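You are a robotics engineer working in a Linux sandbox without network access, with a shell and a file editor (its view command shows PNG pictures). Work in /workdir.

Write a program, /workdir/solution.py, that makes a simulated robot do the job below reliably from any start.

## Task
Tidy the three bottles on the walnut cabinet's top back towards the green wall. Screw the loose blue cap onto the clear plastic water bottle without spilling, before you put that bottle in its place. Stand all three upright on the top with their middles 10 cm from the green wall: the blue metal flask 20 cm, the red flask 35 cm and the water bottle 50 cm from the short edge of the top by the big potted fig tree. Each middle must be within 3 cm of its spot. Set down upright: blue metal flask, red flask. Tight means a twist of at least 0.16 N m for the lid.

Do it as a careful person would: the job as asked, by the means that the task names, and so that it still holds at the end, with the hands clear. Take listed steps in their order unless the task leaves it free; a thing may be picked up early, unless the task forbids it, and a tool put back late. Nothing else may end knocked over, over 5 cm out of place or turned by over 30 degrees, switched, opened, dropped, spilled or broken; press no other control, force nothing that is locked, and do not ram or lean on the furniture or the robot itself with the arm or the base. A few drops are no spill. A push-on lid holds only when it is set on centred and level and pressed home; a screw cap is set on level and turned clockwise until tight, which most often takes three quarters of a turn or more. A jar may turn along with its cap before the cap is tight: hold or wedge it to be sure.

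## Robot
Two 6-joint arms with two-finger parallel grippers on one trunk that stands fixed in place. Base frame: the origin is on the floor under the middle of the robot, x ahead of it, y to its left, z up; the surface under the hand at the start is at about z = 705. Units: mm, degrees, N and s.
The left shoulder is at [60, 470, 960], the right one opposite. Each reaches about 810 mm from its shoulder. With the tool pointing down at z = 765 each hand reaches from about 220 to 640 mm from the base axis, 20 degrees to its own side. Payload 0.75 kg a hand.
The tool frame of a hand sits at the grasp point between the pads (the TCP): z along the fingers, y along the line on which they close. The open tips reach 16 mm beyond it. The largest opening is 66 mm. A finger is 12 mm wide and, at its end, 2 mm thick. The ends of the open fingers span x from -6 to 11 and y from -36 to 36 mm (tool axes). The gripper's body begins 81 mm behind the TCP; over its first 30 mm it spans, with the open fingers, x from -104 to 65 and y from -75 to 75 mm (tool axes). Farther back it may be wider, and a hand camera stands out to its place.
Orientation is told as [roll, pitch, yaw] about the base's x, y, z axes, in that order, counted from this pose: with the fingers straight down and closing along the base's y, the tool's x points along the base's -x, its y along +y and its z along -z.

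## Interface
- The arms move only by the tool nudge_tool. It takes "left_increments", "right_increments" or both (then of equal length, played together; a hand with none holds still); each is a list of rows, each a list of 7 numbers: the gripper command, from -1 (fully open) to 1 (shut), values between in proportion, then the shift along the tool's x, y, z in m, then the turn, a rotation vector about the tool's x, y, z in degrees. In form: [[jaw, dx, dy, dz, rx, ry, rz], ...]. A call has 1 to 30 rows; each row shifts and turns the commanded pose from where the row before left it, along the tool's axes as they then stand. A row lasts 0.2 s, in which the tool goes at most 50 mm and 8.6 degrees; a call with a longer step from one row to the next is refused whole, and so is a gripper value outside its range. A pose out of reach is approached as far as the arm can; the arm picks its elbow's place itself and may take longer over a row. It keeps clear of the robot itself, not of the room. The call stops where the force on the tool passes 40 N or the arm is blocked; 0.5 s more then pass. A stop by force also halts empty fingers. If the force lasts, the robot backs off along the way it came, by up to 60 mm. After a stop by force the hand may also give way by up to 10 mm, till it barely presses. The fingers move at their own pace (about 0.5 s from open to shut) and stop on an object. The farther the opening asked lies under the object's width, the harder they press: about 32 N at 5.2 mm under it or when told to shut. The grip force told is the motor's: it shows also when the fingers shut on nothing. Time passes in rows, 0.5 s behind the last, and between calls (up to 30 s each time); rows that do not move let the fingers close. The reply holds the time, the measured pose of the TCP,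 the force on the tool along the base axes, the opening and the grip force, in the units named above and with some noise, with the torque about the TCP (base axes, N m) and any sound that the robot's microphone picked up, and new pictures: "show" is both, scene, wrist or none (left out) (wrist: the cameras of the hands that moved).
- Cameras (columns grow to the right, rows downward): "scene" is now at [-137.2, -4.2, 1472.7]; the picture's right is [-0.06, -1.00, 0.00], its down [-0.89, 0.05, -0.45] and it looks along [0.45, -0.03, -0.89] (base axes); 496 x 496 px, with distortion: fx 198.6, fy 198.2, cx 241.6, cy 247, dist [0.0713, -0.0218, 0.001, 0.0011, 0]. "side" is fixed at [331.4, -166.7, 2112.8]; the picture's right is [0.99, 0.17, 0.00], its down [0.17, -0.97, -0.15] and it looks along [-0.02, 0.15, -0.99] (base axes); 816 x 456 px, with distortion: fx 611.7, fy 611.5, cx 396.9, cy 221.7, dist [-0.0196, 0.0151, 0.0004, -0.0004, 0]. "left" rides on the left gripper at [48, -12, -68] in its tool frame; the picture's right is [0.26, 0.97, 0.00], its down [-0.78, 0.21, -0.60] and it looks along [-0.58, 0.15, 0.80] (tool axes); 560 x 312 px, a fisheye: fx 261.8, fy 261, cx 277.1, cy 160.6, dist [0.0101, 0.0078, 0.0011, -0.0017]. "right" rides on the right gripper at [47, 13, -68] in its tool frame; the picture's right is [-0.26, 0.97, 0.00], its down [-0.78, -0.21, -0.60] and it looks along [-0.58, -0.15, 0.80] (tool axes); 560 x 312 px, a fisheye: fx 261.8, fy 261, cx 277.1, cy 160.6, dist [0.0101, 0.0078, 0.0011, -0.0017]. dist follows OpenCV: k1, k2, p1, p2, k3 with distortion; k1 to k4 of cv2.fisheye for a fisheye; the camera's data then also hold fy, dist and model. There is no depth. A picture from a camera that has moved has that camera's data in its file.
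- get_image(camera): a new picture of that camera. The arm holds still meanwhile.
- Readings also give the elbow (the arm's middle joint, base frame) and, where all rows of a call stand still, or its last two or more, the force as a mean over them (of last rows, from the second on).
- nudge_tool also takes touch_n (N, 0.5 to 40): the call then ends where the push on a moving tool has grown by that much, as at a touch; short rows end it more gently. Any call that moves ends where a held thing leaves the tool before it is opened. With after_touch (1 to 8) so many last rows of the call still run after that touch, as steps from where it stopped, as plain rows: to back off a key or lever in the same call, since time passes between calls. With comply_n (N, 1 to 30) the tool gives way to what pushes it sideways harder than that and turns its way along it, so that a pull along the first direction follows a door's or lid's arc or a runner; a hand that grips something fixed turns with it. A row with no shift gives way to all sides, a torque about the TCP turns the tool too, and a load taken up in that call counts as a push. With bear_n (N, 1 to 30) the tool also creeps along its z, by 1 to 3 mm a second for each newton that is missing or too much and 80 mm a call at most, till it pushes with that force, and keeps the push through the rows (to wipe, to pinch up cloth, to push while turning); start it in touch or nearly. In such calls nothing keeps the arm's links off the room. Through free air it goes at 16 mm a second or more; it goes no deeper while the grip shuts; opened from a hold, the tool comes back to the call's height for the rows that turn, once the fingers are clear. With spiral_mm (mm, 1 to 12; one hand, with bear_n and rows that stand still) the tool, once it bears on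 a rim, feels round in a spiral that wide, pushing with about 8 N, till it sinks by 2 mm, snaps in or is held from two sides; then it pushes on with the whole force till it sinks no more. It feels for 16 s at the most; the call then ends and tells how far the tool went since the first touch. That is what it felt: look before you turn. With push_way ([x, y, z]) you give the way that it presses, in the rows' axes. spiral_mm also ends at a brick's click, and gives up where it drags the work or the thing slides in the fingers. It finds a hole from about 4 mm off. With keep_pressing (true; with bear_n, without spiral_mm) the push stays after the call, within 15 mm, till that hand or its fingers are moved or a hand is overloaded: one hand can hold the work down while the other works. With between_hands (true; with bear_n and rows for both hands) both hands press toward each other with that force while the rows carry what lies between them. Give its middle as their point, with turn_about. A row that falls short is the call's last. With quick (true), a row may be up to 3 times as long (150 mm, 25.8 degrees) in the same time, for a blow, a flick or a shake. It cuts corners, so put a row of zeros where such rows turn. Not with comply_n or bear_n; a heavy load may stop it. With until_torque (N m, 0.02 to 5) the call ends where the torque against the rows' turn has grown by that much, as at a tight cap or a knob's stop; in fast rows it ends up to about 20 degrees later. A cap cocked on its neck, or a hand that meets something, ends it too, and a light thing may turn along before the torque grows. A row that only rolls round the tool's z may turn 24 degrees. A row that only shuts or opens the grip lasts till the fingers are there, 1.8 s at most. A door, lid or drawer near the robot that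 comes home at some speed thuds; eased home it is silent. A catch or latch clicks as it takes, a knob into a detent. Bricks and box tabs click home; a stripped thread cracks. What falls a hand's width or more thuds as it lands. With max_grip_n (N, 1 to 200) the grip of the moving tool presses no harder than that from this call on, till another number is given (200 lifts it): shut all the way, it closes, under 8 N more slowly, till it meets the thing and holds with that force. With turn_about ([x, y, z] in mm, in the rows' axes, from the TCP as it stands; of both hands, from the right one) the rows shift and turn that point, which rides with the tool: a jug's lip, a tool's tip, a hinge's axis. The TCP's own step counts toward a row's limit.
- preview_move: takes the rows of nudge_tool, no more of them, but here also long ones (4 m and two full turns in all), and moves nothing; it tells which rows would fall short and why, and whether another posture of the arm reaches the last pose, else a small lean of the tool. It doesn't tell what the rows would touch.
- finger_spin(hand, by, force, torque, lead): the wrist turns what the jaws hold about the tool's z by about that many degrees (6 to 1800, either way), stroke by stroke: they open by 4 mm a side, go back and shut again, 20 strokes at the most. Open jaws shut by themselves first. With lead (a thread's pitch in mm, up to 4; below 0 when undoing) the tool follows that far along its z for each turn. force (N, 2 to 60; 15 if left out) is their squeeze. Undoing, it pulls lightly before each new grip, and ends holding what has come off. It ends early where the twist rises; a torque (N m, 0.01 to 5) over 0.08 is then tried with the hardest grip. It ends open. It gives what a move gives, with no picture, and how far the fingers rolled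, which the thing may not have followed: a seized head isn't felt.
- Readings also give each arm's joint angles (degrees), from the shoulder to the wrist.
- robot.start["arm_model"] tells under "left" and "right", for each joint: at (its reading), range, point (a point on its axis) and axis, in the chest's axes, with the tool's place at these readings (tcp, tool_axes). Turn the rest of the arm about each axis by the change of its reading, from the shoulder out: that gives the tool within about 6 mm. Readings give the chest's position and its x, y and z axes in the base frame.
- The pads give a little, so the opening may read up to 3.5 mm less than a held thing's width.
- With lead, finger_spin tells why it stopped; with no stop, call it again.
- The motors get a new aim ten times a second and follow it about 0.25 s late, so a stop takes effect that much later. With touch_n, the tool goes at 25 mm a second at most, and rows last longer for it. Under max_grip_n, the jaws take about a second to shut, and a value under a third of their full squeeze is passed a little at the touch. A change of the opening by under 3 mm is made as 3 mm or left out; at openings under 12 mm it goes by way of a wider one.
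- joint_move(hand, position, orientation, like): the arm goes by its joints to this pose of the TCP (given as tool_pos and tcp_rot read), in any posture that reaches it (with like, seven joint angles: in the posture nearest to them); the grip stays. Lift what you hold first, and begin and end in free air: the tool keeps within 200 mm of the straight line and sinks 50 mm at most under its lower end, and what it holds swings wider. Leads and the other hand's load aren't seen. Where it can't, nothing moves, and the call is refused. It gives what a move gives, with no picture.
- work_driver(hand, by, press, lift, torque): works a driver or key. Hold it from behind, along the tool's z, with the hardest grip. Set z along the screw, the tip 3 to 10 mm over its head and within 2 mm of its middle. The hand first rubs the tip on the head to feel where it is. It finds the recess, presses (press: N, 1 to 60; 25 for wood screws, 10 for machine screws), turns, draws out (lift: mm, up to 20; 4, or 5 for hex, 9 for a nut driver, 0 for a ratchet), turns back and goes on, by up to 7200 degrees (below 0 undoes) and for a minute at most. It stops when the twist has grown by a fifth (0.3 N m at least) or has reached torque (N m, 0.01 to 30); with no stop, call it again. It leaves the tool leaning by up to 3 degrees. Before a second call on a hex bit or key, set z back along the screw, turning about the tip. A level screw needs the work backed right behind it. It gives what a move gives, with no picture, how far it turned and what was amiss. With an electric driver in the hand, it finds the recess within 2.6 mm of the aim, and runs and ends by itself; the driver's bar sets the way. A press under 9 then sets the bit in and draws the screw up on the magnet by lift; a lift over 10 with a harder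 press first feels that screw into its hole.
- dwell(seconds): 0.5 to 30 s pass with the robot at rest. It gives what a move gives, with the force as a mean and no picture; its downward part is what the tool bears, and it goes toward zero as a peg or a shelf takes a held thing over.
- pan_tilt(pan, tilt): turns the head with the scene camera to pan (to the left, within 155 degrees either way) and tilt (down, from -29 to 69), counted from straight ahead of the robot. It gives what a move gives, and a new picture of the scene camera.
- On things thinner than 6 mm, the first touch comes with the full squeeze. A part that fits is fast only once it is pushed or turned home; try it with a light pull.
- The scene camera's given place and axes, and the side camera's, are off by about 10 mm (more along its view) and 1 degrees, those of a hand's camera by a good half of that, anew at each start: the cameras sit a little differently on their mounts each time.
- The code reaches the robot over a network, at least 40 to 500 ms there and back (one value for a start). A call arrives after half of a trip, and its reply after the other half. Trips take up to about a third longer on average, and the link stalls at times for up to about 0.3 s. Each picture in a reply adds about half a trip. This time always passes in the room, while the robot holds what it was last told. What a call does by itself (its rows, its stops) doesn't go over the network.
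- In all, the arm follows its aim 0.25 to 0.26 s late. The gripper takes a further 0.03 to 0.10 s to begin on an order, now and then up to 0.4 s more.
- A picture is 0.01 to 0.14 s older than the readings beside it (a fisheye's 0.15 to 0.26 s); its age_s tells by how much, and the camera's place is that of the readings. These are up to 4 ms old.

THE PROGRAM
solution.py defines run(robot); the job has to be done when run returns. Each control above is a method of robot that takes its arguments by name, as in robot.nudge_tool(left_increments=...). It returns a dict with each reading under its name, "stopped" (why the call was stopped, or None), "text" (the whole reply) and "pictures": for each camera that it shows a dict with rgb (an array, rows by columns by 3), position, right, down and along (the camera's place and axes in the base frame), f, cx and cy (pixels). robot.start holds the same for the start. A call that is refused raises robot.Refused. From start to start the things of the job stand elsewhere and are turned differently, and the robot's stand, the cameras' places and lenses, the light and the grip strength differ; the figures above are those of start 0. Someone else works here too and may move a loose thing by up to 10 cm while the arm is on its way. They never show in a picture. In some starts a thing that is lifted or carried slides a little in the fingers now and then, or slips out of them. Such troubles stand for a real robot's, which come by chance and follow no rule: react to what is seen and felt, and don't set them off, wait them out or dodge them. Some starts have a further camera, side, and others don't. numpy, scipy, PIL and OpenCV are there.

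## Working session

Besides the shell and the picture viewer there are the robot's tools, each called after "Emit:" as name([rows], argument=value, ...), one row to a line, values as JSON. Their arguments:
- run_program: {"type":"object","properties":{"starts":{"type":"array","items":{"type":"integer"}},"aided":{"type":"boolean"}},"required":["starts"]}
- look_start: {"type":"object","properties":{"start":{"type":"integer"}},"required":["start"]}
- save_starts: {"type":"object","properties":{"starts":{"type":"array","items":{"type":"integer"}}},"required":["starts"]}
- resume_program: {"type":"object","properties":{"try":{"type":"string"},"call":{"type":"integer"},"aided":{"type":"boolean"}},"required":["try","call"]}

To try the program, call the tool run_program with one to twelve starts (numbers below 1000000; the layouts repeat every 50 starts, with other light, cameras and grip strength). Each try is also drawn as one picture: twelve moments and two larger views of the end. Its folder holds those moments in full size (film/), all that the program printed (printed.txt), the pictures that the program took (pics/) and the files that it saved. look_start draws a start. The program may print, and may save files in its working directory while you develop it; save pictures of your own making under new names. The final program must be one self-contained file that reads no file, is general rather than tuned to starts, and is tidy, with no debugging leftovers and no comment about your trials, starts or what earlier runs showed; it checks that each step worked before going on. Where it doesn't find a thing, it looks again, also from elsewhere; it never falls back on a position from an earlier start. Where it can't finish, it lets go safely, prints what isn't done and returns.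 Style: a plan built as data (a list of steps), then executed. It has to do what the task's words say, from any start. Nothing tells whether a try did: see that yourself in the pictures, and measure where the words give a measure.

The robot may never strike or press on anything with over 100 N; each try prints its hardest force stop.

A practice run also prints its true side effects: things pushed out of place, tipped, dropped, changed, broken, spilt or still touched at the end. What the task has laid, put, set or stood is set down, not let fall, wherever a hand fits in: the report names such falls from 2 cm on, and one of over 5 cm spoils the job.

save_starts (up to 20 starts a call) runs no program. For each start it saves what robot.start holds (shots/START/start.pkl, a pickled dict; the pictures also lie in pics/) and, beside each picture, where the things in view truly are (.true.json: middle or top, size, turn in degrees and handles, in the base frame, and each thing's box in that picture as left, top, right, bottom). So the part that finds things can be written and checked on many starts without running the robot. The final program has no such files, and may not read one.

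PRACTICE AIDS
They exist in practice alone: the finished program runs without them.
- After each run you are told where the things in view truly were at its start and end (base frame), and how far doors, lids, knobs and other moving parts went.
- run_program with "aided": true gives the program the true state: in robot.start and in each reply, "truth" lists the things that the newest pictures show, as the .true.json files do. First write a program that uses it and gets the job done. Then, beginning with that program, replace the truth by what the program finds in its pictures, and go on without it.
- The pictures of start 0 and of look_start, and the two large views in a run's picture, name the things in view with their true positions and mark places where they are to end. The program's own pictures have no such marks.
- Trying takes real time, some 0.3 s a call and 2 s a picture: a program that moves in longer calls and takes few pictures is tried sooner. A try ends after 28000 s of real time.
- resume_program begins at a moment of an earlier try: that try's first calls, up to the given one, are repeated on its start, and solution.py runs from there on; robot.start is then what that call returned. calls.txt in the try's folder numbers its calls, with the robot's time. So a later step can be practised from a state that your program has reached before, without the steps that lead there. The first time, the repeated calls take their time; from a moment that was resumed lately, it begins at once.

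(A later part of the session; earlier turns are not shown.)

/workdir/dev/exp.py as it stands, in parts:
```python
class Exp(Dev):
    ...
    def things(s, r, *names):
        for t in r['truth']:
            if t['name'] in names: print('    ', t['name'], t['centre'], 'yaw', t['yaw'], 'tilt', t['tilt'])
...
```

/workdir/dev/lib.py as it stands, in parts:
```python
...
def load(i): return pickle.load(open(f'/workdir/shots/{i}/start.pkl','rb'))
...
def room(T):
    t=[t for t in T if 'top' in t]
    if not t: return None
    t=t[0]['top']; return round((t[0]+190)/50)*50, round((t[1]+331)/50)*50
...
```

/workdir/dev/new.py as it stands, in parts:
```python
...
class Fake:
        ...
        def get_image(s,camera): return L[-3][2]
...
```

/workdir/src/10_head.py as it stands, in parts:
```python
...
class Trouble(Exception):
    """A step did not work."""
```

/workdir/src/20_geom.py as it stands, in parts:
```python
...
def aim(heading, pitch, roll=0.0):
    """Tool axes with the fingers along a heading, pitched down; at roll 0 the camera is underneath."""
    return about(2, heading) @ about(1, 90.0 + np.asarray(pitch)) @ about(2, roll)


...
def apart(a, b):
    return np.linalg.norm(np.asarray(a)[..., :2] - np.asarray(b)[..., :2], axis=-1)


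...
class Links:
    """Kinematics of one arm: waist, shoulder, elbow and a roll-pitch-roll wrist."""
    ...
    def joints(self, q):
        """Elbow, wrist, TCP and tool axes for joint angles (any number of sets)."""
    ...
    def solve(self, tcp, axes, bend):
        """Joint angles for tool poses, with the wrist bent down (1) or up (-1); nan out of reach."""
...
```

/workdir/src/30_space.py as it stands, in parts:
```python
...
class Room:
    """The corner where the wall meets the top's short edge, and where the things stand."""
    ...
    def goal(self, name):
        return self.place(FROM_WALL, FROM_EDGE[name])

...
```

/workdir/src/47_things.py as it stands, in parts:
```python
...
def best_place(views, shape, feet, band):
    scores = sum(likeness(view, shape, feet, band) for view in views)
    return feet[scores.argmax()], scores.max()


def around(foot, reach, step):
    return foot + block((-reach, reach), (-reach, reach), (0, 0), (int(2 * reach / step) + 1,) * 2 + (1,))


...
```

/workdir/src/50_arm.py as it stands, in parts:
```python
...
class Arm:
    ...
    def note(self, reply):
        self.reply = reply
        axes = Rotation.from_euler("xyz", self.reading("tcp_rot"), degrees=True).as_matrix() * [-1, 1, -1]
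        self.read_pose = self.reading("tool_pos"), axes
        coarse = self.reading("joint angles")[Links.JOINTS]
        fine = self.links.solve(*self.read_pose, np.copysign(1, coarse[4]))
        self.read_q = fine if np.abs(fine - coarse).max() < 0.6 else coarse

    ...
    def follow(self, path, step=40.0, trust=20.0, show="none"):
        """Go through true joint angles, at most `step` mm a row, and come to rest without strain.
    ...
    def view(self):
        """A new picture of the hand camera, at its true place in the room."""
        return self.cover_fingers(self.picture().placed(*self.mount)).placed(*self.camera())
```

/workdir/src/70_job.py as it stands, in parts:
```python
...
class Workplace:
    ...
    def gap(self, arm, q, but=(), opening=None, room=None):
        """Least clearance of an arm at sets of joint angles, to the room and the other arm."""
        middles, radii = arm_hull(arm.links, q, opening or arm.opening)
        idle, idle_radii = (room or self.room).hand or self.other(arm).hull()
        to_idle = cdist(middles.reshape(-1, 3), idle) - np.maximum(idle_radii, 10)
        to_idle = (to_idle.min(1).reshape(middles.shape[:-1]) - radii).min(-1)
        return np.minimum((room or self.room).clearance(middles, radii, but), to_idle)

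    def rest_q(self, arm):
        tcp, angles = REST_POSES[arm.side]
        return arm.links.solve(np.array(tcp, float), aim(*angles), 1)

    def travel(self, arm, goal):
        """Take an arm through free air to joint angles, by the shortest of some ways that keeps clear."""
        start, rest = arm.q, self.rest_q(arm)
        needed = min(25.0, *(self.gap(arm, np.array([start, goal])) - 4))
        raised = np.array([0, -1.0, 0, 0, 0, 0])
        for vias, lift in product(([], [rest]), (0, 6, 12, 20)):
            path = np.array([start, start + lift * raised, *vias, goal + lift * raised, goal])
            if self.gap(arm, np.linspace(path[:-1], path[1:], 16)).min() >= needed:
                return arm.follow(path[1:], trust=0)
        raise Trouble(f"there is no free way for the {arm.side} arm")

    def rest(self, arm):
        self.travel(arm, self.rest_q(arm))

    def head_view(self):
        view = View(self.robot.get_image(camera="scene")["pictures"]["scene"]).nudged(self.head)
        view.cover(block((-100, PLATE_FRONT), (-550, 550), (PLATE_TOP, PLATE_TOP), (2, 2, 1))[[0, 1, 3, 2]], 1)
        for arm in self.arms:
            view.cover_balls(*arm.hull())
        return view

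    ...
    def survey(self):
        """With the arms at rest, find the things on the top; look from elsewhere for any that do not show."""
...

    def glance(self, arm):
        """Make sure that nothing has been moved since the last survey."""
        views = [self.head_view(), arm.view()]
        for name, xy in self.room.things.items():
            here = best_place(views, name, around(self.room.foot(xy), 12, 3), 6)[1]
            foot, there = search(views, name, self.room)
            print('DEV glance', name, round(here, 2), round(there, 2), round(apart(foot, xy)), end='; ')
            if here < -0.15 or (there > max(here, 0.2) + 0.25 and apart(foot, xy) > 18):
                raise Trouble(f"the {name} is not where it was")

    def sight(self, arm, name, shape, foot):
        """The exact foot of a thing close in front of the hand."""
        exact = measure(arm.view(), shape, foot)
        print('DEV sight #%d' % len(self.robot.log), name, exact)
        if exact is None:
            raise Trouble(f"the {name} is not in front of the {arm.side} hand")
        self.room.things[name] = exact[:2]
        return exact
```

View /tmp/m.png

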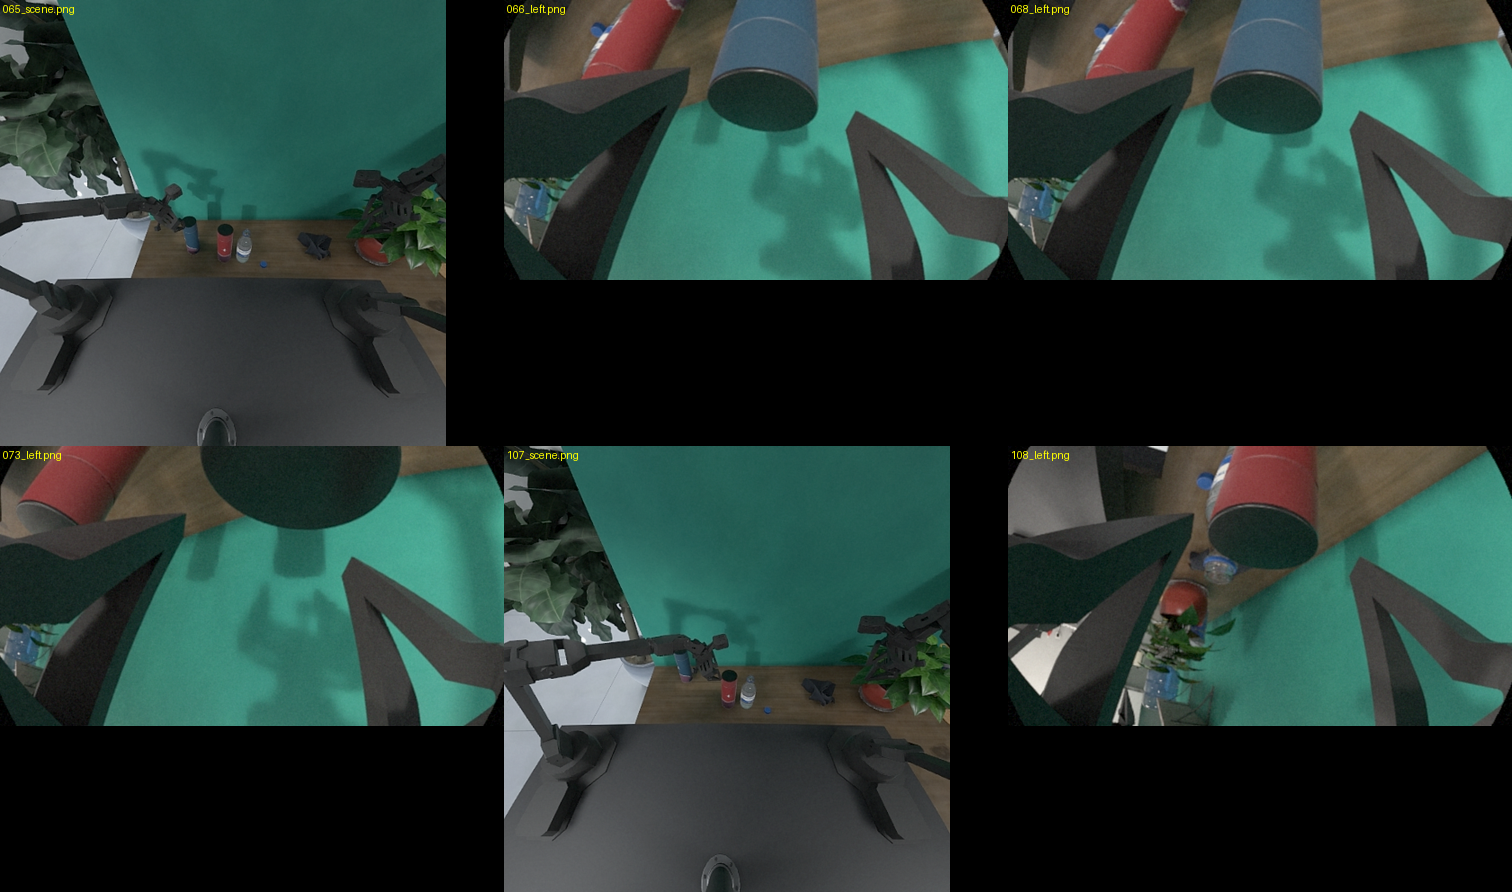

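```bash
cd /workdir; cat dev/feas.py; cat dev/exp.py | head -80; for f in 5 6 7 8 9; do echo "--- e$f"; cat dev/e$f.py; done; ls runs
```

```text
exec(open('/workdir/dev/lib.py').read())
for f in ('10_head','20_geom','30_space'): exec(open(f'/workdir/src/{f}.py').read())
LAY=pickle.load(open('/workdir/dev/layouts.pkl','rb')); LAY[31].update(wx=600,ey=400)
s=load(0); KL,KR=Links(s,'left'),Links(s,'right')
def mkroom(i):
    l=LAY[i]; return Room(np.array([l['wx'],l['ey'],705.]),0,{n:np.array(l[k],float) for n,k in ((BLUE,'blue'),(RED,'red'),(BOTTLE,'bottle'),(CAP,'cap'))})
def holds(rm,pitch=5,z=865):
    G=block((250,520),(-330,100),(z,z),(19,29,1))
    ok=(rm.elbow_room(BOTTLE,G)>30)&(rm.from_wall(G)>135)&(apart(G,KR.shoulder)<550)&(apart(G,rm.things[CAP])>125)
    G=G[ok]; H=np.arange(-130,1,5.)
    P=np.repeat(G,len(H),0); A=np.tile(H,len(G)); R=aim(A,pitch)
    q=KL.solve(P,R,-1); k=KL.within(q); P,A,q=P[k],A[k],q[k]
    if not len(q): return P,A,q,np.zeros(0)
    c=rm.clearance(*arm_hull(KL,q,66),but=[BOTTLE]); return P,A,q,c
if __name__=='__main__':
  for i in range(40):
    rm=mkroom(i); out=[]
    for r in (rm,rm.having(BLUE,rm.goal(BLUE)).having(RED,rm.goal(RED))):
        P,A,q,c=holds(r)
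        if len(c): j=c.argmax(); out.append('c %3d at %s az %4d n>20: %4d'%(c[j],P[j,:2].astype(int),A[j],(c>20).sum()))
        else: out.append('none')
    print(i,*out,sep=' | ')
class Exp(Dev):
    """aided helper: keeps the map from true finger pose to readings"""
    def __init__(s, robot, st):
        Dev.__init__(s, robot); s.T = truth(st); s.mount = {}; s.err = {h: (np.zeros(3), np.eye(3)) for h in ('left', 'right')}; s.x0 = {h: np.zeros(6) for h in s.err}
        s.arm = {h: Arm(load(st), h) for h in s.err}
        if os.path.exists('/workdir/dev/state%d.pkl' % st): s.mount, s.err, s.x0 = pickle.load(open('/workdir/dev/state%d.pkl' % st, 'rb'))
        s.st = st
    def keep(s): pickle.dump((s.mount, s.err, s.x0), open('state%d.pkl' % s.st, 'wb'))
    def shot(s, h, show='wrist'):
        r = s.move(h, *s.cmd[h], n=2, show=show)
        for t in r.get('truth', []):
            if 'centre' in t and t['name'] in ('lid', 'flask cap', 'water bottle', 'vacuum flask'):
                same = [u for u in s.T if u['name'] == t['name']]
                min(same, key=lambda u: np.linalg.norm(np.subtract(u['centre'], t['centre']))).update(t)
        return r
    def fingers(s, h):
        r = s.shot(h); c, x, n, e = fit_mount(in_tool(r['pictures'][h], r, h), r[h + '_opening']); s.mount[h] = (c.p, c.R); print('mount', h, x, n, round(e, 2))
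    def locate(s, h):
        r = s.shot(h); k, x, info = true_pose(Cam(r['pictures'][h]), s.T, x0=s.x0[h]); s.x0[h] = x
        mp, mR = s.mount[h]; R = k.R @ mR.T; p = k.p - R @ mp; pr, Rr = pose(r, h)
        s.err[h] = (p - pr, R @ Rr.T); print('locate', h, 'dp', p - pr, 'dR', logR(R @ Rr.T), info['n'], info['inl'], 'sd', info['sd'].round(2).tolist())
        return k
    def true(s, h):
        p, R = pose(s.last, h); return p + s.err[h][0], s.err[h][1] @ R
    def go(s, h, p, R, fine=0, **k):
        pt, Rt = np.asarray(p, float) - s.err[h][0], s.err[h][1].T @ R
        off = getattr(s, 'off', {}).get(h, np.zeros(3))
        r = s.move(h, pt + off, Rt, hold=1, **k)
        for i in range(8 if fine else 0):
            pr, Rr = pose(r, h); e = pt - pr
            if np.abs(e).max() < fine: break
            r = s.move(h, s.cmd[h][0] + .7 * e, rv(.5 * logR(Rt @ Rr.T)) @ s.cmd[h][1], n=1, hold=2)
        return r
    def shift(s, h, v, **k): return s.move(h, s.cmd[h][0] + v, s.cmd[h][1], **k)
    def tell(s, h, tag=''):
        r = s.last; p, R = s.true(h)
        print(tag, '#%d' % (len(s.log) - 1), h, 'true', p, 'lag', pose(r, h)[0] - s.cmd[h][0], 'F', r[h + '_force'], 'M', r[h + '_moment'], 'open', r[h + '_opening'], r[h + '_finger_force'], 'q', q6(r, h))
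    def things(s, r, *names):
        for t in r['truth']:
            if t['name'] in names: print('    ', t['name'], t['centre'], 'yaw', t['yaw'], 'tilt', t['tilt'])
def azim(h, p): return np.degrees(np.arctan2(p[1] - (470 if h == 'left' else -470), p[0] - 60))
def horiz(az): return np.array([np.cos(np.radians(az)), np.sin(np.radians(az)), 0])
BAND = np.array([[-.17, -1.1, -.4, -.15, -.2, -.2], [.2, .7, .4, .1, .15, .2]])
def glide(s, h, p, R, step=5., fine=.6, tries=4, relax=True, quiet=False, **k):
    """to a true pose, with the joints' slack taken up"""
    arm = s.arm[h]; pt, Rt = np.asarray(p, float) - s.err[h][0], s.err[h][1].T @ R
    if not hasattr(s, 'band'): s.band = {a: BAND.copy() for a in ('left', 'right')}
    band = s.band[h]
    for it in range(tries):
        qm = arm.ik(*pose(s.last, h), q6(s.last, h))[0]; qt = arm.ik(pt, Rt, qm)[0]; e = qt - qm
        go = np.abs(e) > [.04, .05, .06, .2, .12, .3]; up = (e > 0).astype(int)
        slack = np.where(go, band[up, range(6)], band.mean(0))
        a = arm.fk(qm + slack); b = arm.fk(np.where(go, qt, qm) + slack)
        rows = s.rows(h, *a) + s.rows(h, *b, frm=a, step=step) + [[s.jaw[h], 0, 0, 0, 0, 0, 0]]
        for i in range(0, len(rows), 30): r = s.call('nudge_tool', **{h + '_increments': rows[i:i + 30]}, **k)
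        s.cmd[h] = b
        qn = arm.ik(*pose(r, h), q6(r, h))[0]; now = np.where(go, qt, qm) + slack - qn
        for j in np.nonzero(go)[0]: band[up[j], j] += .8 * (now[j] - band[up[j], j])
        err = pose(r, h)[0] - pt
        if not quiet: print('      glide', it, err, logR(pose(r, h)[1] @ Rt.T))
        if np.abs(err).max() < fine: break
    if relax: r = s.move(h, *arm.fk(qn + band.mean(0)), n=1)
    return r
Exp.glide = glide
def replay(s, run, call):
    """commanded poses after a call of an earlier try"""
    L = pickle.load(open('/workdir/runs/%s/log.pkl' % run, 'rb')); s.cmd = {h: pose(L[0][2], h) for h in ('left', 'right')}
    for n, k, r in L[1:call + 1]:
        for h in s.cmd:
            for row in k.get(h + '_increments', []):
                p, R = s.cmd[h]; s.cmd[h] = (p + R @ np.array(row[1:4]) * 1000, R @ rv(row[4:])); s.jaw[h] = row[0]
    s.log = L[:call + 1]
Exp.replay = replay
def extra(r): return [l for l in r['text'].split('\n') if not l.startswith(('left_', 'right_', 'chest', 'head', 't:')) and 'joints allow' not in l]
--- e5
def run(robot):
    d = Exp(robot, 4); h = 'right'; arm = d.arm[h]
    np.set_printoptions(precision=2)
    def qs():
        q = q6(d.last, h); return arm.ik(*d.cmd[h], q)[0], arm.ik(*pose(d.last, h), q)[0]
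    def st(tag):
        c, m = qs(); print(tag, 't %.1f' % d.last['t'], 'cmd-meas', c - m, 'lag', pose(d.last, h)[0] - d.cmd[h][0])
    p = np.array([340, -150, 990.]); R = aim(50, 90)
    d.move(h, p, R, hold=1); st('arrive')
    for k in range(3): d.call('dwell', seconds=2); st('dwell')
    q0 = qs()[0]
    for j in range(6):
        for dq in (2, 0):
            q = q0.copy(); q[j] += dq; d.move(h, *arm.fk(q), n=4, hold=1); c, m = qs(); print('joint', j, dq, 'cmd-meas', c - m)
    for v in ([0, 0, -20], [3, 0, -20], [3, 2, -20], [3, 2, -21], [3, 2, -10], [-30, 20, -10]):
        t0 = d.last['t']
        r = d.call('joint_move', hand=h, position=list(map(float, p + v)), orientation=list(map(float, R2rpy(R)))); d.cmd[h] = (p + v, R); st('jm %.1f' % (r['t'] - t0)); print('   F', r[h + '_force'])
        d.move(h, *d.cmd[h], n=2); st('  still'); print('   F', d.last[h + '_force'])
    for sp in (1, 3, 10):
        for s in (1, -1):
            d.shift(h, [0, 0, 20 * s], step=sp); st('z %d %d' % (s, sp)); d.move(h, *d.cmd[h], n=2); st('  still')
    d.save()
--- e6
def run(robot):
    d = Exp(robot, 4); h = 'right'
    d.move('left', [300, 330, 1100], aim(-30, 80))
    c = np.array([350, -191, 0.]); b = np.array([331, -58, 0.]); R = aim(45, 90, -20)
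    d.go(h, b + [20, 0, 1030], aim(45, 80)); d.locate(h)
    d.go(h, c + [0, -20, 1000], R, jaw=-.6); d.locate(h)
    d.go(h, c + [0, -10, 860], R); d.locate(h)
    d.glide(h, c + [0, 0, 770], R); d.shot(h)
    d.glide(h, c + [0, 0, 745], R); d.shot(h); d.tell(h)
    d.glide(h, c + [0, 0, 724], R); d.shot(h); d.tell(h)
    d.move(h, *d.cmd[h], jaw=1, n=4); d.tell(h, 'shut'); d.things(d.shot(h), 'lid')
    d.glide(h, c + [0, 0, 760], R, tries=1, relax=False); d.things(d.shot(h), 'lid'); d.tell(h)
    d.go(h, c + [0, 0, 970], R); d.things(d.shot(h), 'lid'); d.tell(h)
    d.go(h, b + [0, 0, 975], R); d.locate(h); d.things(d.last, 'lid'); d.tell(h)
    d.glide(h, b + [0, 0, 950], R); d.things(d.shot(h), 'lid'); d.tell(h)
    print(d.band[h]); d.keep(); d.save()
--- e7
def run(robot):
    d = Exp(robot, 4); h = 'right'; d.replay('008_start4', 36)
    b = np.array([333, -57, 0.]); R = aim(45, 90, -20)
    d.glide(h, b + [0, 0, 942], R, relax=False, quiet=True); d.things(d.shot(h), 'lid', 'water bottle'); d.tell(h)
    for k in range(9):
        d.shift(h, [0, 0, -3], step=1, hold=1, show='wrist'); d.tell(h); d.things(d.last, 'lid', 'water bottle'); print(extra(d.last))
    for k in range(8):
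        r = d.move(h, d.cmd[h][0], d.cmd[h][1] @ rv([0, 0, 20]), turn=7, show='wrist'); d.tell(h, 'turn'); d.things(r, 'lid', 'water bottle'); print(extra(r))
    d.save()
--- e8
def run(robot):
    d = Exp(robot, 4); h = 'right'; d.replay('009_start4', 58)
    def tl(r, tag):
        T = {t['name']: t for t in r['truth']}; b, l = T.get('water bottle'), T.get('lid')
        print(tag, '#%d' % (len(d.log) - 1), 'p', d.true(h)[0], 'Fz', r[h + '_force'][2], 'Mz', r[h + '_moment'][2], 'q7', q6(r, h)[5], 'cmd-q7 %.1f' % logR(pose(r, h)[1].T @ d.cmd[h][1])[2], 'B', b and (b['centre'], b['yaw'], b['tilt']), 'L', l and (l['centre'], l['yaw'], l['tilt']), extra(r))
    r = d.move(h, *d.cmd[h], jaw=-.45, n=3, show='wrist'); tl(r, 'open')
    r = d.move(h, d.cmd[h][0], d.cmd[h][1] @ rv([0, 0, -170]), turn=20, n=9); r = d.move(h, d.cmd[h][0], d.cmd[h][1] @ rv([0, 0, -100]), turn=20, show='wrist'); tl(r, 'back')
    r = d.move(h, *d.cmd[h], jaw=1, n=4, show='wrist'); tl(r, 'shut')
    r = d.shift(h, [0, 0, -20], step=3, show='wrist'); tl(r, 'press')
    for k in range(13):
        r = d.move(h, d.cmd[h][0], d.cmd[h][1] @ rv([0, 0, 20]), turn=7, show='wrist'); tl(r, 'turn')
    d.save()
--- e9
def run(robot):
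    d = Exp(robot, 4); h = 'right'; d.replay('010_start4', 61)
    def tl(r, tag):
        T = {t['name']: t for t in r['truth']}; b, l = T.get('water bottle'), T.get('lid')
        print(tag, '#%d' % (len(d.log) - 1), 'p', d.true(h)[0], 'F', r[h + '_force'], 'Mz', r[h + '_moment'][2], 'q7', q6(r, h)[5], 'B', b and (b['centre'], b['yaw'], b['tilt']), 'L', l and (l['centre'][2], l['tilt']), 'rel', b and l and (b['yaw'] - l['yaw']) % 360, extra(r), r['stopped'])
    d.glide(h, [335.5, -55, 929], d.true(h)[1], quiet=True)
    r = d.move(h, *d.cmd[h], jaw=1, n=4, show='wrist'); tl(r, 'shut')
    r = d.call('nudge_tool', right_increments=[[1, 0, 0, 0, 0, 0, 0]] * 8, bear_n=28, keep_pressing=True, show='wrist'); tl(r, 'press')
    for k in range(16):
        r = d.call('nudge_tool', right_increments=[[1, 0, 0, 0, 0, 0, 4]] * 3, bear_n=28, keep_pressing=True, show='wrist'); tl(r, 'turn')
    d.save()
003_start0
004_start0
005_start1
005_start4
005_start6
006_start4
007_start4
008_start4
009_start4
010_start4
011_start4
012_start0
013_start11
013_start16
013_start2
013_start25
013_start28
013_start31
013_start6
014_start0
```

```bash
cd /workdir; cut -c1-230 runs/009_start4/printed.txt | grep -v "^\[\]" | head -60; echo; cut -c1-260 runs/010_start4/printed.txt; echo; cut -c1-260 runs/011_start4/printed.txt
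```

```text
     water bottle [331.0, -58.0, 811.0] yaw -112.0 tilt 0
     lid [330.0, -58.0, 930.0] yaw -89.0 tilt 1
 #41 right true [332.4 -57.1 940.6] lag [ -2.   -0.2 -11.8] F [9.4, 14.4, 0.0] M [-0.23, 0.05, 0.0] open 30.3 32.2 q [55.9 28.5 71.5  2.6 79.8 -6.8]
 #42 right true [333.2 -57.  940.7] lag [-1.2 -0.1 -8.7] F [4.6, 8.8, -0.7] M [-0.35, 0.17, 0.0] open 30.3 31.8 q [55.8 28.5 71.6  2.6 79.6 -6.9]
     water bottle [331.0, -58.0, 811.0] yaw -112.0 tilt 0
     lid [331.0, -58.0, 930.0] yaw -89.0 tilt 1
 #43 right true [334.1 -56.6 938.3] lag [-0.3  0.3 -8.1] F [11.0, 15.5, 2.8] M [-0.39, 0.23, 0.03] open 30.3 31.9 q [55.7 28.4 72.1  2.6 78.7 -7.1]
     water bottle [331.0, -58.0, 811.0] yaw -112.0 tilt 0
     lid [332.0, -57.0, 927.0] yaw -89.0 tilt 0
 #44 right true [334.3 -56.9 936.4] lag [-0.1  0.  -7. ] F [9.8, 15.9, 3.1] M [-0.4, 0.16, 0.02] open 30.3 31.5 q [55.7 28.4 72.5  2.6 78.3 -7.1]
     water bottle [331.0, -58.0, 811.0] yaw -112.0 tilt 0
     lid [332.0, -58.0, 926.0] yaw -89.0 tilt 0
 #45 right true [334.2 -56.9 935. ] lag [-0.2  0.  -5.4] F [6.6, 10.8, 3.5] M [-0.37, 0.15, 0.02] open 30.3 31.3 q [55.7 28.4 72.8  2.6 77.8 -7.1]
     water bottle [331.0, -58.0, 811.0] yaw -112.0 tilt 0
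     lid [332.0, -57.0, 924.0] yaw -89.0 tilt 0
 #46 right true [334.4 -56.6 934.9] lag [ 0.   0.3 -2.5] F [7.8, 11.5, 4.4] M [-0.35, 0.19, 0.03] open 30.3 31.9 q [55.7 28.4 72.9  2.6 77.6 -7.1]
     water bottle [331.0, -58.0, 812.0] yaw -112.0 tilt 0
     lid [332.0, -57.0, 924.0] yaw -89.0 tilt 0
 #47 right true [334.6 -56.  932.9] lag [ 0.2  0.9 -1.5] F [4.6, 6.5, 4.0] M [-0.41, 0.2, 0.01] open 30.3 31.5 q [55.7 28.4 73.3  2.6 76.9 -7.1]
     water bottle [331.0, -58.0, 812.0] yaw -112.0 tilt 0
     lid [332.0, -56.0, 922.0] yaw -89.0 tilt 0
 #48 right true [334.8 -55.9 931.8] lag [0.4 1.  0.4] F [6.6, 8.3, 4.6] M [-0.38, 0.17, 0.02] open 30.3 31.4 q [55.7 28.3 73.5  2.6 76.6 -7.1]
     water bottle [331.0, -57.0, 812.0] yaw -112.0 tilt 0
     lid [332.0, -56.0, 921.0] yaw -89.0 tilt 1
 #49 right true [335.  -55.4 929. ] lag [0.6 1.5 0.6] F [8.2, 10.4, 7.4] M [-0.34, 0.32, 0.01] open 30.3 31.7 q [55.7 28.3 74.1  2.6 75.8 -7.1]
     water bottle [333.0, -56.0, 812.0] yaw -112.0 tilt 0
     lid [333.0, -56.0, 918.0] yaw -89.0 tilt 0
 #50 right true [335.3 -54.9 928.9] lag [0.9 2.  3.5] F [11.9, 16.3, 11.5] M [-0.52, 0.45, 0.03] open 30.3 32.4 q [55.7 28.3 74.2  2.6 75.5 -7. ]
     water bottle [333.0, -55.0, 811.0] yaw -112.0 tilt 0
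     lid [333.0, -55.0, 918.0] yaw -89.0 tilt 0
turn #51 right true [335.8 -55.7 928.7] lag [1.4 1.2 3.3] F [3.2, 3.5, 4.8] M [-0.02, -0.13, 0.04] open 30.3 31.9 q [55.7 28.1 74.5  2.4 75.1 12.4]
     water bottle [333.0, -56.0, 812.0] yaw -112.0 tilt 0
     lid [333.0, -56.0, 918.0] yaw -108.0 tilt 0
turn #52 right true [336.5 -56.6 928.8] lag [2.1 0.3 3.4] F [6.2, 7.9, 7.3] M [-0.57, -0.37, 0.11] open 30.3 31.7 q [55.6 28.1 74.6  2.2 75.  32. ]
     water bottle [334.0, -56.0, 812.0] yaw -113.0 tilt 0
     lid [334.0, -57.0, 918.0] yaw -128.0 tilt 1
turn #53 right true [336.6 -57.  928.6] lag [ 2.2 -0.1  3.2] F [4.9, 5.4, 7.1] M [-0.53, -0.06, 0.05] open 30.3 32.3 q [55.6 28.  74.7  2.2 75.  52.5]
     water bottle [334.0, -56.0, 812.0] yaw -115.0 tilt 1
     lid [334.0, -57.0, 918.0] yaw -148.0 tilt 1
turn #54 right true [336.8 -57.  928.2] lag [ 2.4 -0.1  2.8] F [5.0, 4.6, 5.3] M [-0.4, -0.1, 0.06] open 30.3 32.1 q [55.6 28.  74.7  2.2 75.  72.4]
     water bottle [335.0, -56.0, 812.0] yaw -117.0 tilt 1
     lid [334.0, -57.0, 917.0] yaw -168.0 tilt 1
turn #55 right true [336.  -56.7 928. ] lag [1.6 0.2 2.6] F [7.7, 8.8, 8.7] M [-0.73, 0.23, 0.08] open 30.3 31.6 q [55.6 28.  74.8  2.4 75.  92.3]
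     water bottle [334.0, -56.0, 812.0] yaw -117.0 tilt 1
     lid [334.0, -57.0, 917.0] yaw 172.0 tilt 1
turn #56 right true [335.7 -56.5 927.9] lag [1.3 0.4 2.5] F [2.1, 1.9, 4.7] M [-0.42, -0.02, 0.1] open 30.3 31.7 q [ 55.6  28.   74.8   2.5  74.9 112.3]
     water bottle [334.0, -56.0, 812.0] yaw -119.0 tilt 1
     lid [333.0, -56.0, 917.0] yaw 152.0 tilt 1
turn #57 right true [336.1 -56.  927.6] lag [1.7 0.9 2.2] F [-0.4, -1.3, 3.8] M [0.1, -0.06, 0.0] open 30.3 31.6 q [ 55.7  28.   74.9   2.4  74.6 132.6]
     water bottle [335.0, -55.0, 812.0] yaw -120.0 tilt 0
     lid [334.0, -56.0, 917.0] yaw 131.0 tilt 1
turn #58 right true [336.1 -56.5 927.5] lag [1.7 0.4 2.1] F [-2.2, -4.8, 1.1] M [0.2, -0.27, 0.02] open 30.3 31.4 q [ 55.7  28.   74.9   2.3  74.7 152.4]
     water bottle [334.0, -55.0, 812.0] yaw -127.0 tilt 0
     lid [334.0, -56.0, 917.0] yaw 111.0 tilt 0

open #59 p [335.3 -56.2 926.5] Fz 5.5 Mz 0.07 q7 153.0 cmd-q7 0.1 B ([334.0, -55.0, 811.0], -127.0, 0) L ([334.0, -55.0, 916.0], 111.0, 0) []
back #61 p [334.3 -57.1 926.5] Fz -1.9 Mz -0.03 q7 -116.3 cmd-q7 -0.7 B ([334.0, -55.0, 811.0], -127.0, 0) L ([334.0, -55.0, 916.0], 111.0, 0) []
shut #62 p [334.2 -56.8 926.5] Fz 1.2 Mz -0.07 q7 -116.6 cmd-q7 -0.3 B ([334.0, -56.0, 812.0], -127.0, 1) L ([334.0, -57.0, 917.0], 111.0, 1) []
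press #63 p [337.2 -53.3 925.5] Fz 23.1 Mz -0.08 q7 -116.8 cmd-q7 -0.1 B ([336.0, -54.0, 812.0], -127.0, 1) L ([337.0, -53.0, 917.0], 112.0, 1) []
turn #64 p [336.8 -53.1 925.2] Fz 21.0 Mz 0.12 q7 -97.7 cmd-q7 0.8 B ([335.0, -54.0, 812.0], -130.0, 1) L ([336.0, -53.0, 916.0], 92.0, 1) []
turn #65 p [335.6 -52.4 925. ] Fz 19.7 Mz 0.14 q7 -77.8 cmd-q7 0.9 B ([334.0, -53.0, 812.0], -130.0, 0) L ([335.0, -53.0, 916.0], 72.0, 0) []
turn #66 p [335.8 -52.3 924.7] Fz 10.7 Mz 0.06 q7 -57.6 cmd-q7 0.8 B ([334.0, -53.0, 812.0], -130.0, 0) L ([334.0, -54.0, 916.0], 52.0, 0) []
turn #67 p [337.  -51.9 924.4] Fz 17.2 Mz 0.11 q7 -37.7 cmd-q7 0.8 B ([334.0, -53.0, 812.0], -130.0, 0) L ([335.0, -53.0, 916.0], 31.0, 0) []
turn #68 p [337.9 -52.4 924. ] Fz 15.4 Mz 0.07 q7 -17.7 cmd-q7 0.7 B ([335.0, -54.0, 812.0], -130.0, 0) L ([335.0, -54.0, 915.0], 11.0, 1) []
turn #69 p [340.2 -54.3 923.6] Fz 10.9 Mz 0.1 q7 1.5 cmd-q7 1.3 B ([337.0, -55.0, 812.0], -142.0, 0) L ([337.0, -55.0, 915.0], -8.0, 1) []
turn #70 p [341.5 -55.5 923.1] Fz 17.3 Mz 0.31 q7 21.5 cmd-q7 1.4 B ([338.0, -56.0, 811.0], -155.0, 0) L ([338.0, -56.0, 915.0], -27.0, 0) []
turn #71 p [341.4 -56.  922.8] Fz 14.2 Mz 0.32 q7 41.3 cmd-q7 1.6 B ([337.0, -56.0, 811.0], -173.0, 0) L ([337.0, -56.0, 915.0], -47.0, 1) []
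turn #72 p [340.3 -55.9 922.5] Fz 12.6 Mz 0.26 q7 61.6 cmd-q7 1.2 B ([337.0, -55.0, 811.0], 167.0, 0) L ([337.0, -55.0, 915.0], -67.0, 0) []
turn #73 p [339.4 -55.8 922.2] Fz 15.2 Mz 0.26 q7 81.8 cmd-q7 0.9 B ([336.0, -55.0, 811.0], 147.0, 0) L ([336.0, -55.0, 915.0], -88.0, 0) []
turn #74 p [338.9 -55.3 922.1] Fz 12.5 Mz 0.21 q7 101.9 cmd-q7 0.9 B ([335.0, -54.0, 811.0], 128.0, 0) L ([335.0, -54.0, 915.0], -108.0, 0) []
turn #75 p [337.8 -53.8 921.9] Fz 9.1 Mz 0.23 q7 121.9 cmd-q7 1.1 B ([335.0, -52.0, 811.0], 108.0, 0) L ([335.0, -52.0, 915.0], -128.0, 0) []
turn #76 p [337.9 -53.6 921.7] Fz 10.2 Mz 0.19 q7 142.2 cmd-q7 0.7 B ([335.0, -52.0, 811.0], 87.0, 0) L ([335.0, -52.0, 915.0], -148.0, 0) []

shut #67 p [334.9 -55.5 927.8] F [2.8, 4.0, -0.1] Mz 0.0 q7 -116.0 B ([334.0, -55.0, 812.0], -128.0, 0) L (916.0, 0) rel 121.0 [] None
press #68 p [340.8 -48.2 926.7] F [8.0, 11.6, 30.8] Mz -0.06 q7 -116.1 B ([337.0, -51.0, 812.0], -127.0, 2) L (917.0, 2) rel 121.0 [] None
turn #69 p [342.2 -47.  926.1] F [5.2, 4.9, 30.4] Mz 0.13 q7 -104.6 B ([338.0, -51.0, 812.0], -127.0, 3) L (917.0, 3) rel 133.0 [] None
turn #70 p [342.6 -45.4 925.7] F [4.6, 6.0, 33.0] Mz 0.18 q7 -92.7 B ([338.0, -50.0, 813.0], -128.0, 3) L (917.0, 3) rel 144.0 [] None
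turn #71 p [342.6 -43.9 925. ] F [4.1, 3.3, 32.1] Mz 0.15 q7 -80.9 B ([338.0, -49.0, 813.0], -128.0, 4) L (917.0, 4) rel 157.0 [] None
turn #72 p [343.  -42.2 925.2] F [-0.8, -1.5, -0.4] Mz -0.04 q7 -70.5 B ([338.0, -48.0, 813.0], -127.0, 4) L (917.0, 4) rel 169.0 ['stops so far: 1, the hardest at 40 N', 'stopped in row 3 (right hand): the force on the tool passed its limit at 40 N (the readi
turn #73 p [345.6 -37.8 924.8] F [3.9, 6.6, 18.4] Mz 0.11 q7 -59.0 B ([339.0, -46.0, 813.0], -129.0, 5) L (917.0, 5) rel 179.0 ['stops so far: 1, the hardest at 40 N'] None
turn #74 p [349.5 -29.9 923.6] F [3.4, 4.8, 23.8] Mz 0.07 q7 -47.4 B ([341.0, -41.0, 814.0], -129.0, 8) L (917.0, 8) rel 192.0 ['stops so far: 1, the hardest at 40 N'] None
turn #75 p [353.6 -26.  923.1] F [0.6, 0.0, 30.1] Mz 0.15 q7 -35.4 B ([343.0, -39.0, 814.0], -130.0, 9) L (916.0, 9) rel 204.0 ['stops so far: 1, the hardest at 40 N'] None
turn #76 p [354.5 -23.5 921.6] F [-1.2, -2.4, 31.2] Mz 0.09 q7 -23.3 B ([343.0, -38.0, 814.0], -131.0, 10) L (916.0, 10) rel 216.0 ['stops so far: 1, the hardest at 40 N'] None
turn #77 p [354.8 -20.7 920. ] F [2.8, 4.7, 34.9] Mz 0.22 q7 -11.6 B ([343.0, -36.0, 814.0], -132.0, 11) L (916.0, 11) rel 227.0 ['stops so far: 1, the hardest at 40 N'] None
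turn #78 p [356.2 -20.  918.4] F [0.3, -1.1, 34.2] Mz 0.23 q7 -0.1 B ([342.0, -35.0, 814.0], -141.0, 11) L (915.0, 11) rel 228.0 ['stops so far: 1, the hardest at 40 N'] None
turn #79 p [357.6 -19.5 917.1] F [-0.9, -1.4, 34.7] Mz 0.24 q7 12.0 B ([340.0, -33.0, 814.0], -152.0, 12) L (915.0, 12) rel 228.0 ['stops so far: 1, the hardest at 40 N'] None
turn #80 p [358.1 -20.1 914.8] F [-4.5, -8.0, 32.6] Mz 0.24 q7 24.6 B ([339.0, -32.0, 814.0], -163.0, 12) L (915.0, 12) rel 228.0 ['stops so far: 1, the hardest at 40 N'] None
turn #81 p [363.8 -22.7 910.4] F [4.1, -2.3, 36.5] Mz 0.26 q7 35.6 B ([341.0, -32.0, 814.0], -173.0, 13) L (915.0, 13) rel 228.0 ['stops so far: 1, the hardest at 40 N'] None
turn #82 p [365.4 -24.  909.1] F [2.4, -3.7, 35.1] Mz 0.31 q7 47.2 B ([341.0, -30.0, 814.0], 175.0, 14) L (915.0, 14) rel 228.0 ['stops so far: 1, the hardest at 40 N'] None
turn #83 p [366.6 -26.7 908.7] F [-0.8, -2.8, 2.7] Mz 0.0 q7 58.8 B ([341.0, -29.0, 814.0], 161.0, 14) L (915.0, 14) rel 227.0 ['stops so far: 2, the hardest at 40 N', 'stopped in row 3 (right hand): the force on the tool passed its limit at 40 N (the readings
turn #84 p [373.2 -27.4 907.9] F [-5.2, -13.2, 15.4] Mz 0.36 q7 68.6 B ([345.0, -23.0, 814.0], 152.0, 15) L (914.0, 15) rel 227.0 ['stops so far: 2, the hardest at 40 N'] None
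```

```bash
cd /workdir; python3 - <<'E'
import re
p='src/70_job.py'; s=open(p).read()
old=s[s.index('    def travel(self, arm, goal):'):s.index('    def rest(self, arm):')]
new='''    def travel(self, arm, goal):
        """Take an arm through free air to joint angles, by the shortest of some ways that keeps clear."""
        start, rest = arm.q, self.rest_q(arm)
        needed = min(25.0, *(self.gap(arm, np.array([start, goal])) - 4))
        raised = np.array([0, -1.0, 0, 0, 0, 0])
        detours = [[], [rest]]
        if start[4] * goal[4] < 0:      # the wrist bends over to its other side only in the arm's plane
            detours = [[np.array([waist, -15, 115, 0, np.copysign(14, q[4]), 0]) + arm.offsets for q in (start, goal)]
                       for waist in (min(start, goal, key=lambda q: q[4])[0], rest[0])]
        for vias, lift in product(detours, (0, 6, 12, 20)):
            path = np.array([start, start + lift * raised, *vias, goal + lift * raised, goal])
            if self.gap(arm, np.linspace(path[:-1], path[1:], 16)).min() >= needed:
                arm.follow(path[1:], trust=0)
                if np.abs(arm.q - goal).max() > 8:
                    raise Trouble(f"the {arm.side} arm did not get where it was sent")
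                return
        raise Trouble(f"there is no free way for the {arm.side} arm")

'''
s=s.replace(old,new)
old=s[s.index('    def glance(self, arm):'):s.index('    def sight(self')]
new='''    def glance(self, arm):
        """Make sure that nothing has been moved since the last survey."""
        views = [self.head_view(), arm.view()]
        for name, xy in self.room.things.items():
            here = best_place(views, name, around(self.room.foot(xy), 12, 3), 6)[1]
            foot, there = best_place(views, name, around(self.room.foot(xy), 112, 4), 6)
            print('DEV glance', name, round(here, 2), round(there, 2), round(apart(foot, xy)), end='; ')
            if here < -0.15 or (there > max(here, 0.2) + 0.25 and apart(foot, xy) > 18):
                raise Trouble(f"the {name} is not where it was")

'''
s=s.replace(old,new); open(p,'w').write(s)
E
cat > dev/log.py <<'E'
import pickle, time, os, sys, copy, traceback
np.set_printoptions(precision=1, suppress=True, linewidth=200)
class Logged:
    def __init__(s, robot): s._r = robot; s.start = robot.start; s.Refused = robot.Refused; s.log = [('start', {}, dict(robot.start))]; s.states = {}
    def __getattr__(s, name):
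        def call(**k):
            r = getattr(s._r, name)(**k); s.log.append((name, k, dict(r))); return r
        return call
    def save(s): pickle.dump(s.log, open('log.pkl', 'wb')); pickle.dump(s.states, open('states.pkl', 'wb'))
def extra(r): return [l for l in r['text'].split('\n') if not l.startswith(('left_', 'right_', 'chest', 'head', 't:')) and 'joints allow' not in l]
def checkpoint(w, tag):
    d = {k: v for k, v in w.__dict__.items() if k not in ('robot', 'left', 'right', 'arms', 'room')}
    S = dict(w=d, room=(w.room.corner, w.room.yaw, w.room.things), arms=[{k: v for k, v in a.__dict__.items() if k not in ('robot', 'links', 'reply')} for a in w.arms])
    n = len(w.robot.log) - 1; w.robot.states[n] = copy.deepcopy(S); print('\nCHECKPOINT', n, tag, 't', w.robot.log[-1][2].get('t'))
def restore(cls, robot, run, n):
    L = pickle.load(open(f'/workdir/runs/{run}/log.pkl', 'rb')); robot.log = L[:n + 1]; robot.start = L[0][2]; w = cls(robot)
    if os.path.exists(f'/workdir/runs/{run}/states.pkl'): S = pickle.load(open(f'/workdir/runs/{run}/states.pkl', 'rb'))[n]
    else:
        O = pickle.load(open(f'/workdir/runs/{run}/state.pkl', 'rb')); assert O['n'] - 1 == n, O['n']
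        S = dict(w=dict(head=O['head']), room=(*O['room'], O['things']), arms=[dict(zip(('offsets', 'mount', 'command', 'lead', 'jaw'), a)) for a in O['arms']])
    w.__dict__.update(S['w']); w.room = Room(*S['room']); last = [r for _, _, r in robot.log if 'left_tool_pos' in r][-1]
    for a, d in zip(w.arms, S['arms']): a.__dict__.update(d); a.note({k: v for k, v in last.items() if k != 'pictures'})
    return w
def truths(w, *names):
    r = w.robot.get_image(camera='scene')
    return [(t['name'], t['centre'], t['yaw'], t['tilt']) for t in r.get('truth', []) if t['name'] in (names or ('lid', 'water bottle', 'vacuum flask'))]
E
python3 - <<'E'
exec(open('/workdir/dev/new.py').read())
S=pickle.load(open('/workdir/runs/014_start0/state.pkl','rb')); print(S['n'], S['room'])
K=Links(load(0),'left'); print(K.limits, K.hand, K.upper, K.fore, K.crank, K.sense)
for q in ([50,-15,115,0,0,0],[50,-15,115,0,-14,0],[50,-10,105,0,0,0],[50,-25,125,0,0,0]): print(q,[a.round() for a in K.joints(np.array(q,float))[:3]])
print(K.solve(np.array([240,430,1090.]),aim(-60,80),1))
for p,h in (([400,-150,862.],-60),([400,-150,1010.],-60),([300,-200,862.],-75),([300,-200,1010.],-75),([450,-100,862.],-40),([450,-100,1010.],-40)): print(p,h,K.solve(np.array(p),aim(h,3),-1))
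E
grep -n "" runs/014_start0/calls.txt | sed -n '45,52p' | cut -c1-100
```

```text
49 (array([605.4, 403.8, 704.5]), np.float64(0.18944972009498642))
[[-175.  175.]
 [-104.   70.]
 [   2.  178.]
 [-175.  175.]
 [-105.  126.]
 [-175.  175.]] 199.7126435656992 305.8511729583525 300.05804438474905 11.214121696507451 -1.0
[50, -15, 115, 0, 0, 0] [array([  47.,  485., 1265.]), array([ 237.,  259., 1213.]), array([ 363.,  108., 1178.])]
[50, -15, 115, 0, -14, 0] [array([  47.,  485., 1265.]), array([ 237.,  259., 1213.]), array([ 365.,  106., 1227.])]
[50, -10, 105, 0, 0, 0] [array([  64.,  465., 1266.]), array([ 256.,  236., 1240.]), array([ 384.,   84., 1222.])]
[50, -25, 125, 0, 0, 0] [array([  13.,  526., 1257.]), array([ 203.,  299., 1205.]), array([ 330.,  149., 1170.])]
[  3.5 -36.9 117.1   8.3  94.2 -55.5]
[400, -150, 862.0] -60 [ 61.8  57.1  74.7   2.8 -38.9  -2.1]
[400, -150, 1010.0] -60 [ 61.8  39.9  76.1   4.5 -23.1  -4. ]
[300, -200, 862.0] -75 [ 68.5  58.   72.8 -10.6 -38.2   8. ]
[300, -200, 1010.0] -75 [ 68.5  40.9  74.2 -16.9 -23.   15.3]
[450, -100, 862.0] -40 [ 61.8  56.2  76.9  31.9 -44.5 -22.7]
[450, -100, 1010.0] -40 [ 61.8  38.7  78.3  44.7 -31.8 -38.8]
45:45 89.0 s nudge_tool
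46:46 89.0 s get_image
47:47 89.8 s nudge_tool
48:48 90.7 s nudge_tool
49:49 93.0 s nudge_tool
50:50 94.4 s nudge_tool
51:51 97.3 s nudge_tool
52:52 97.4 s get_image
```

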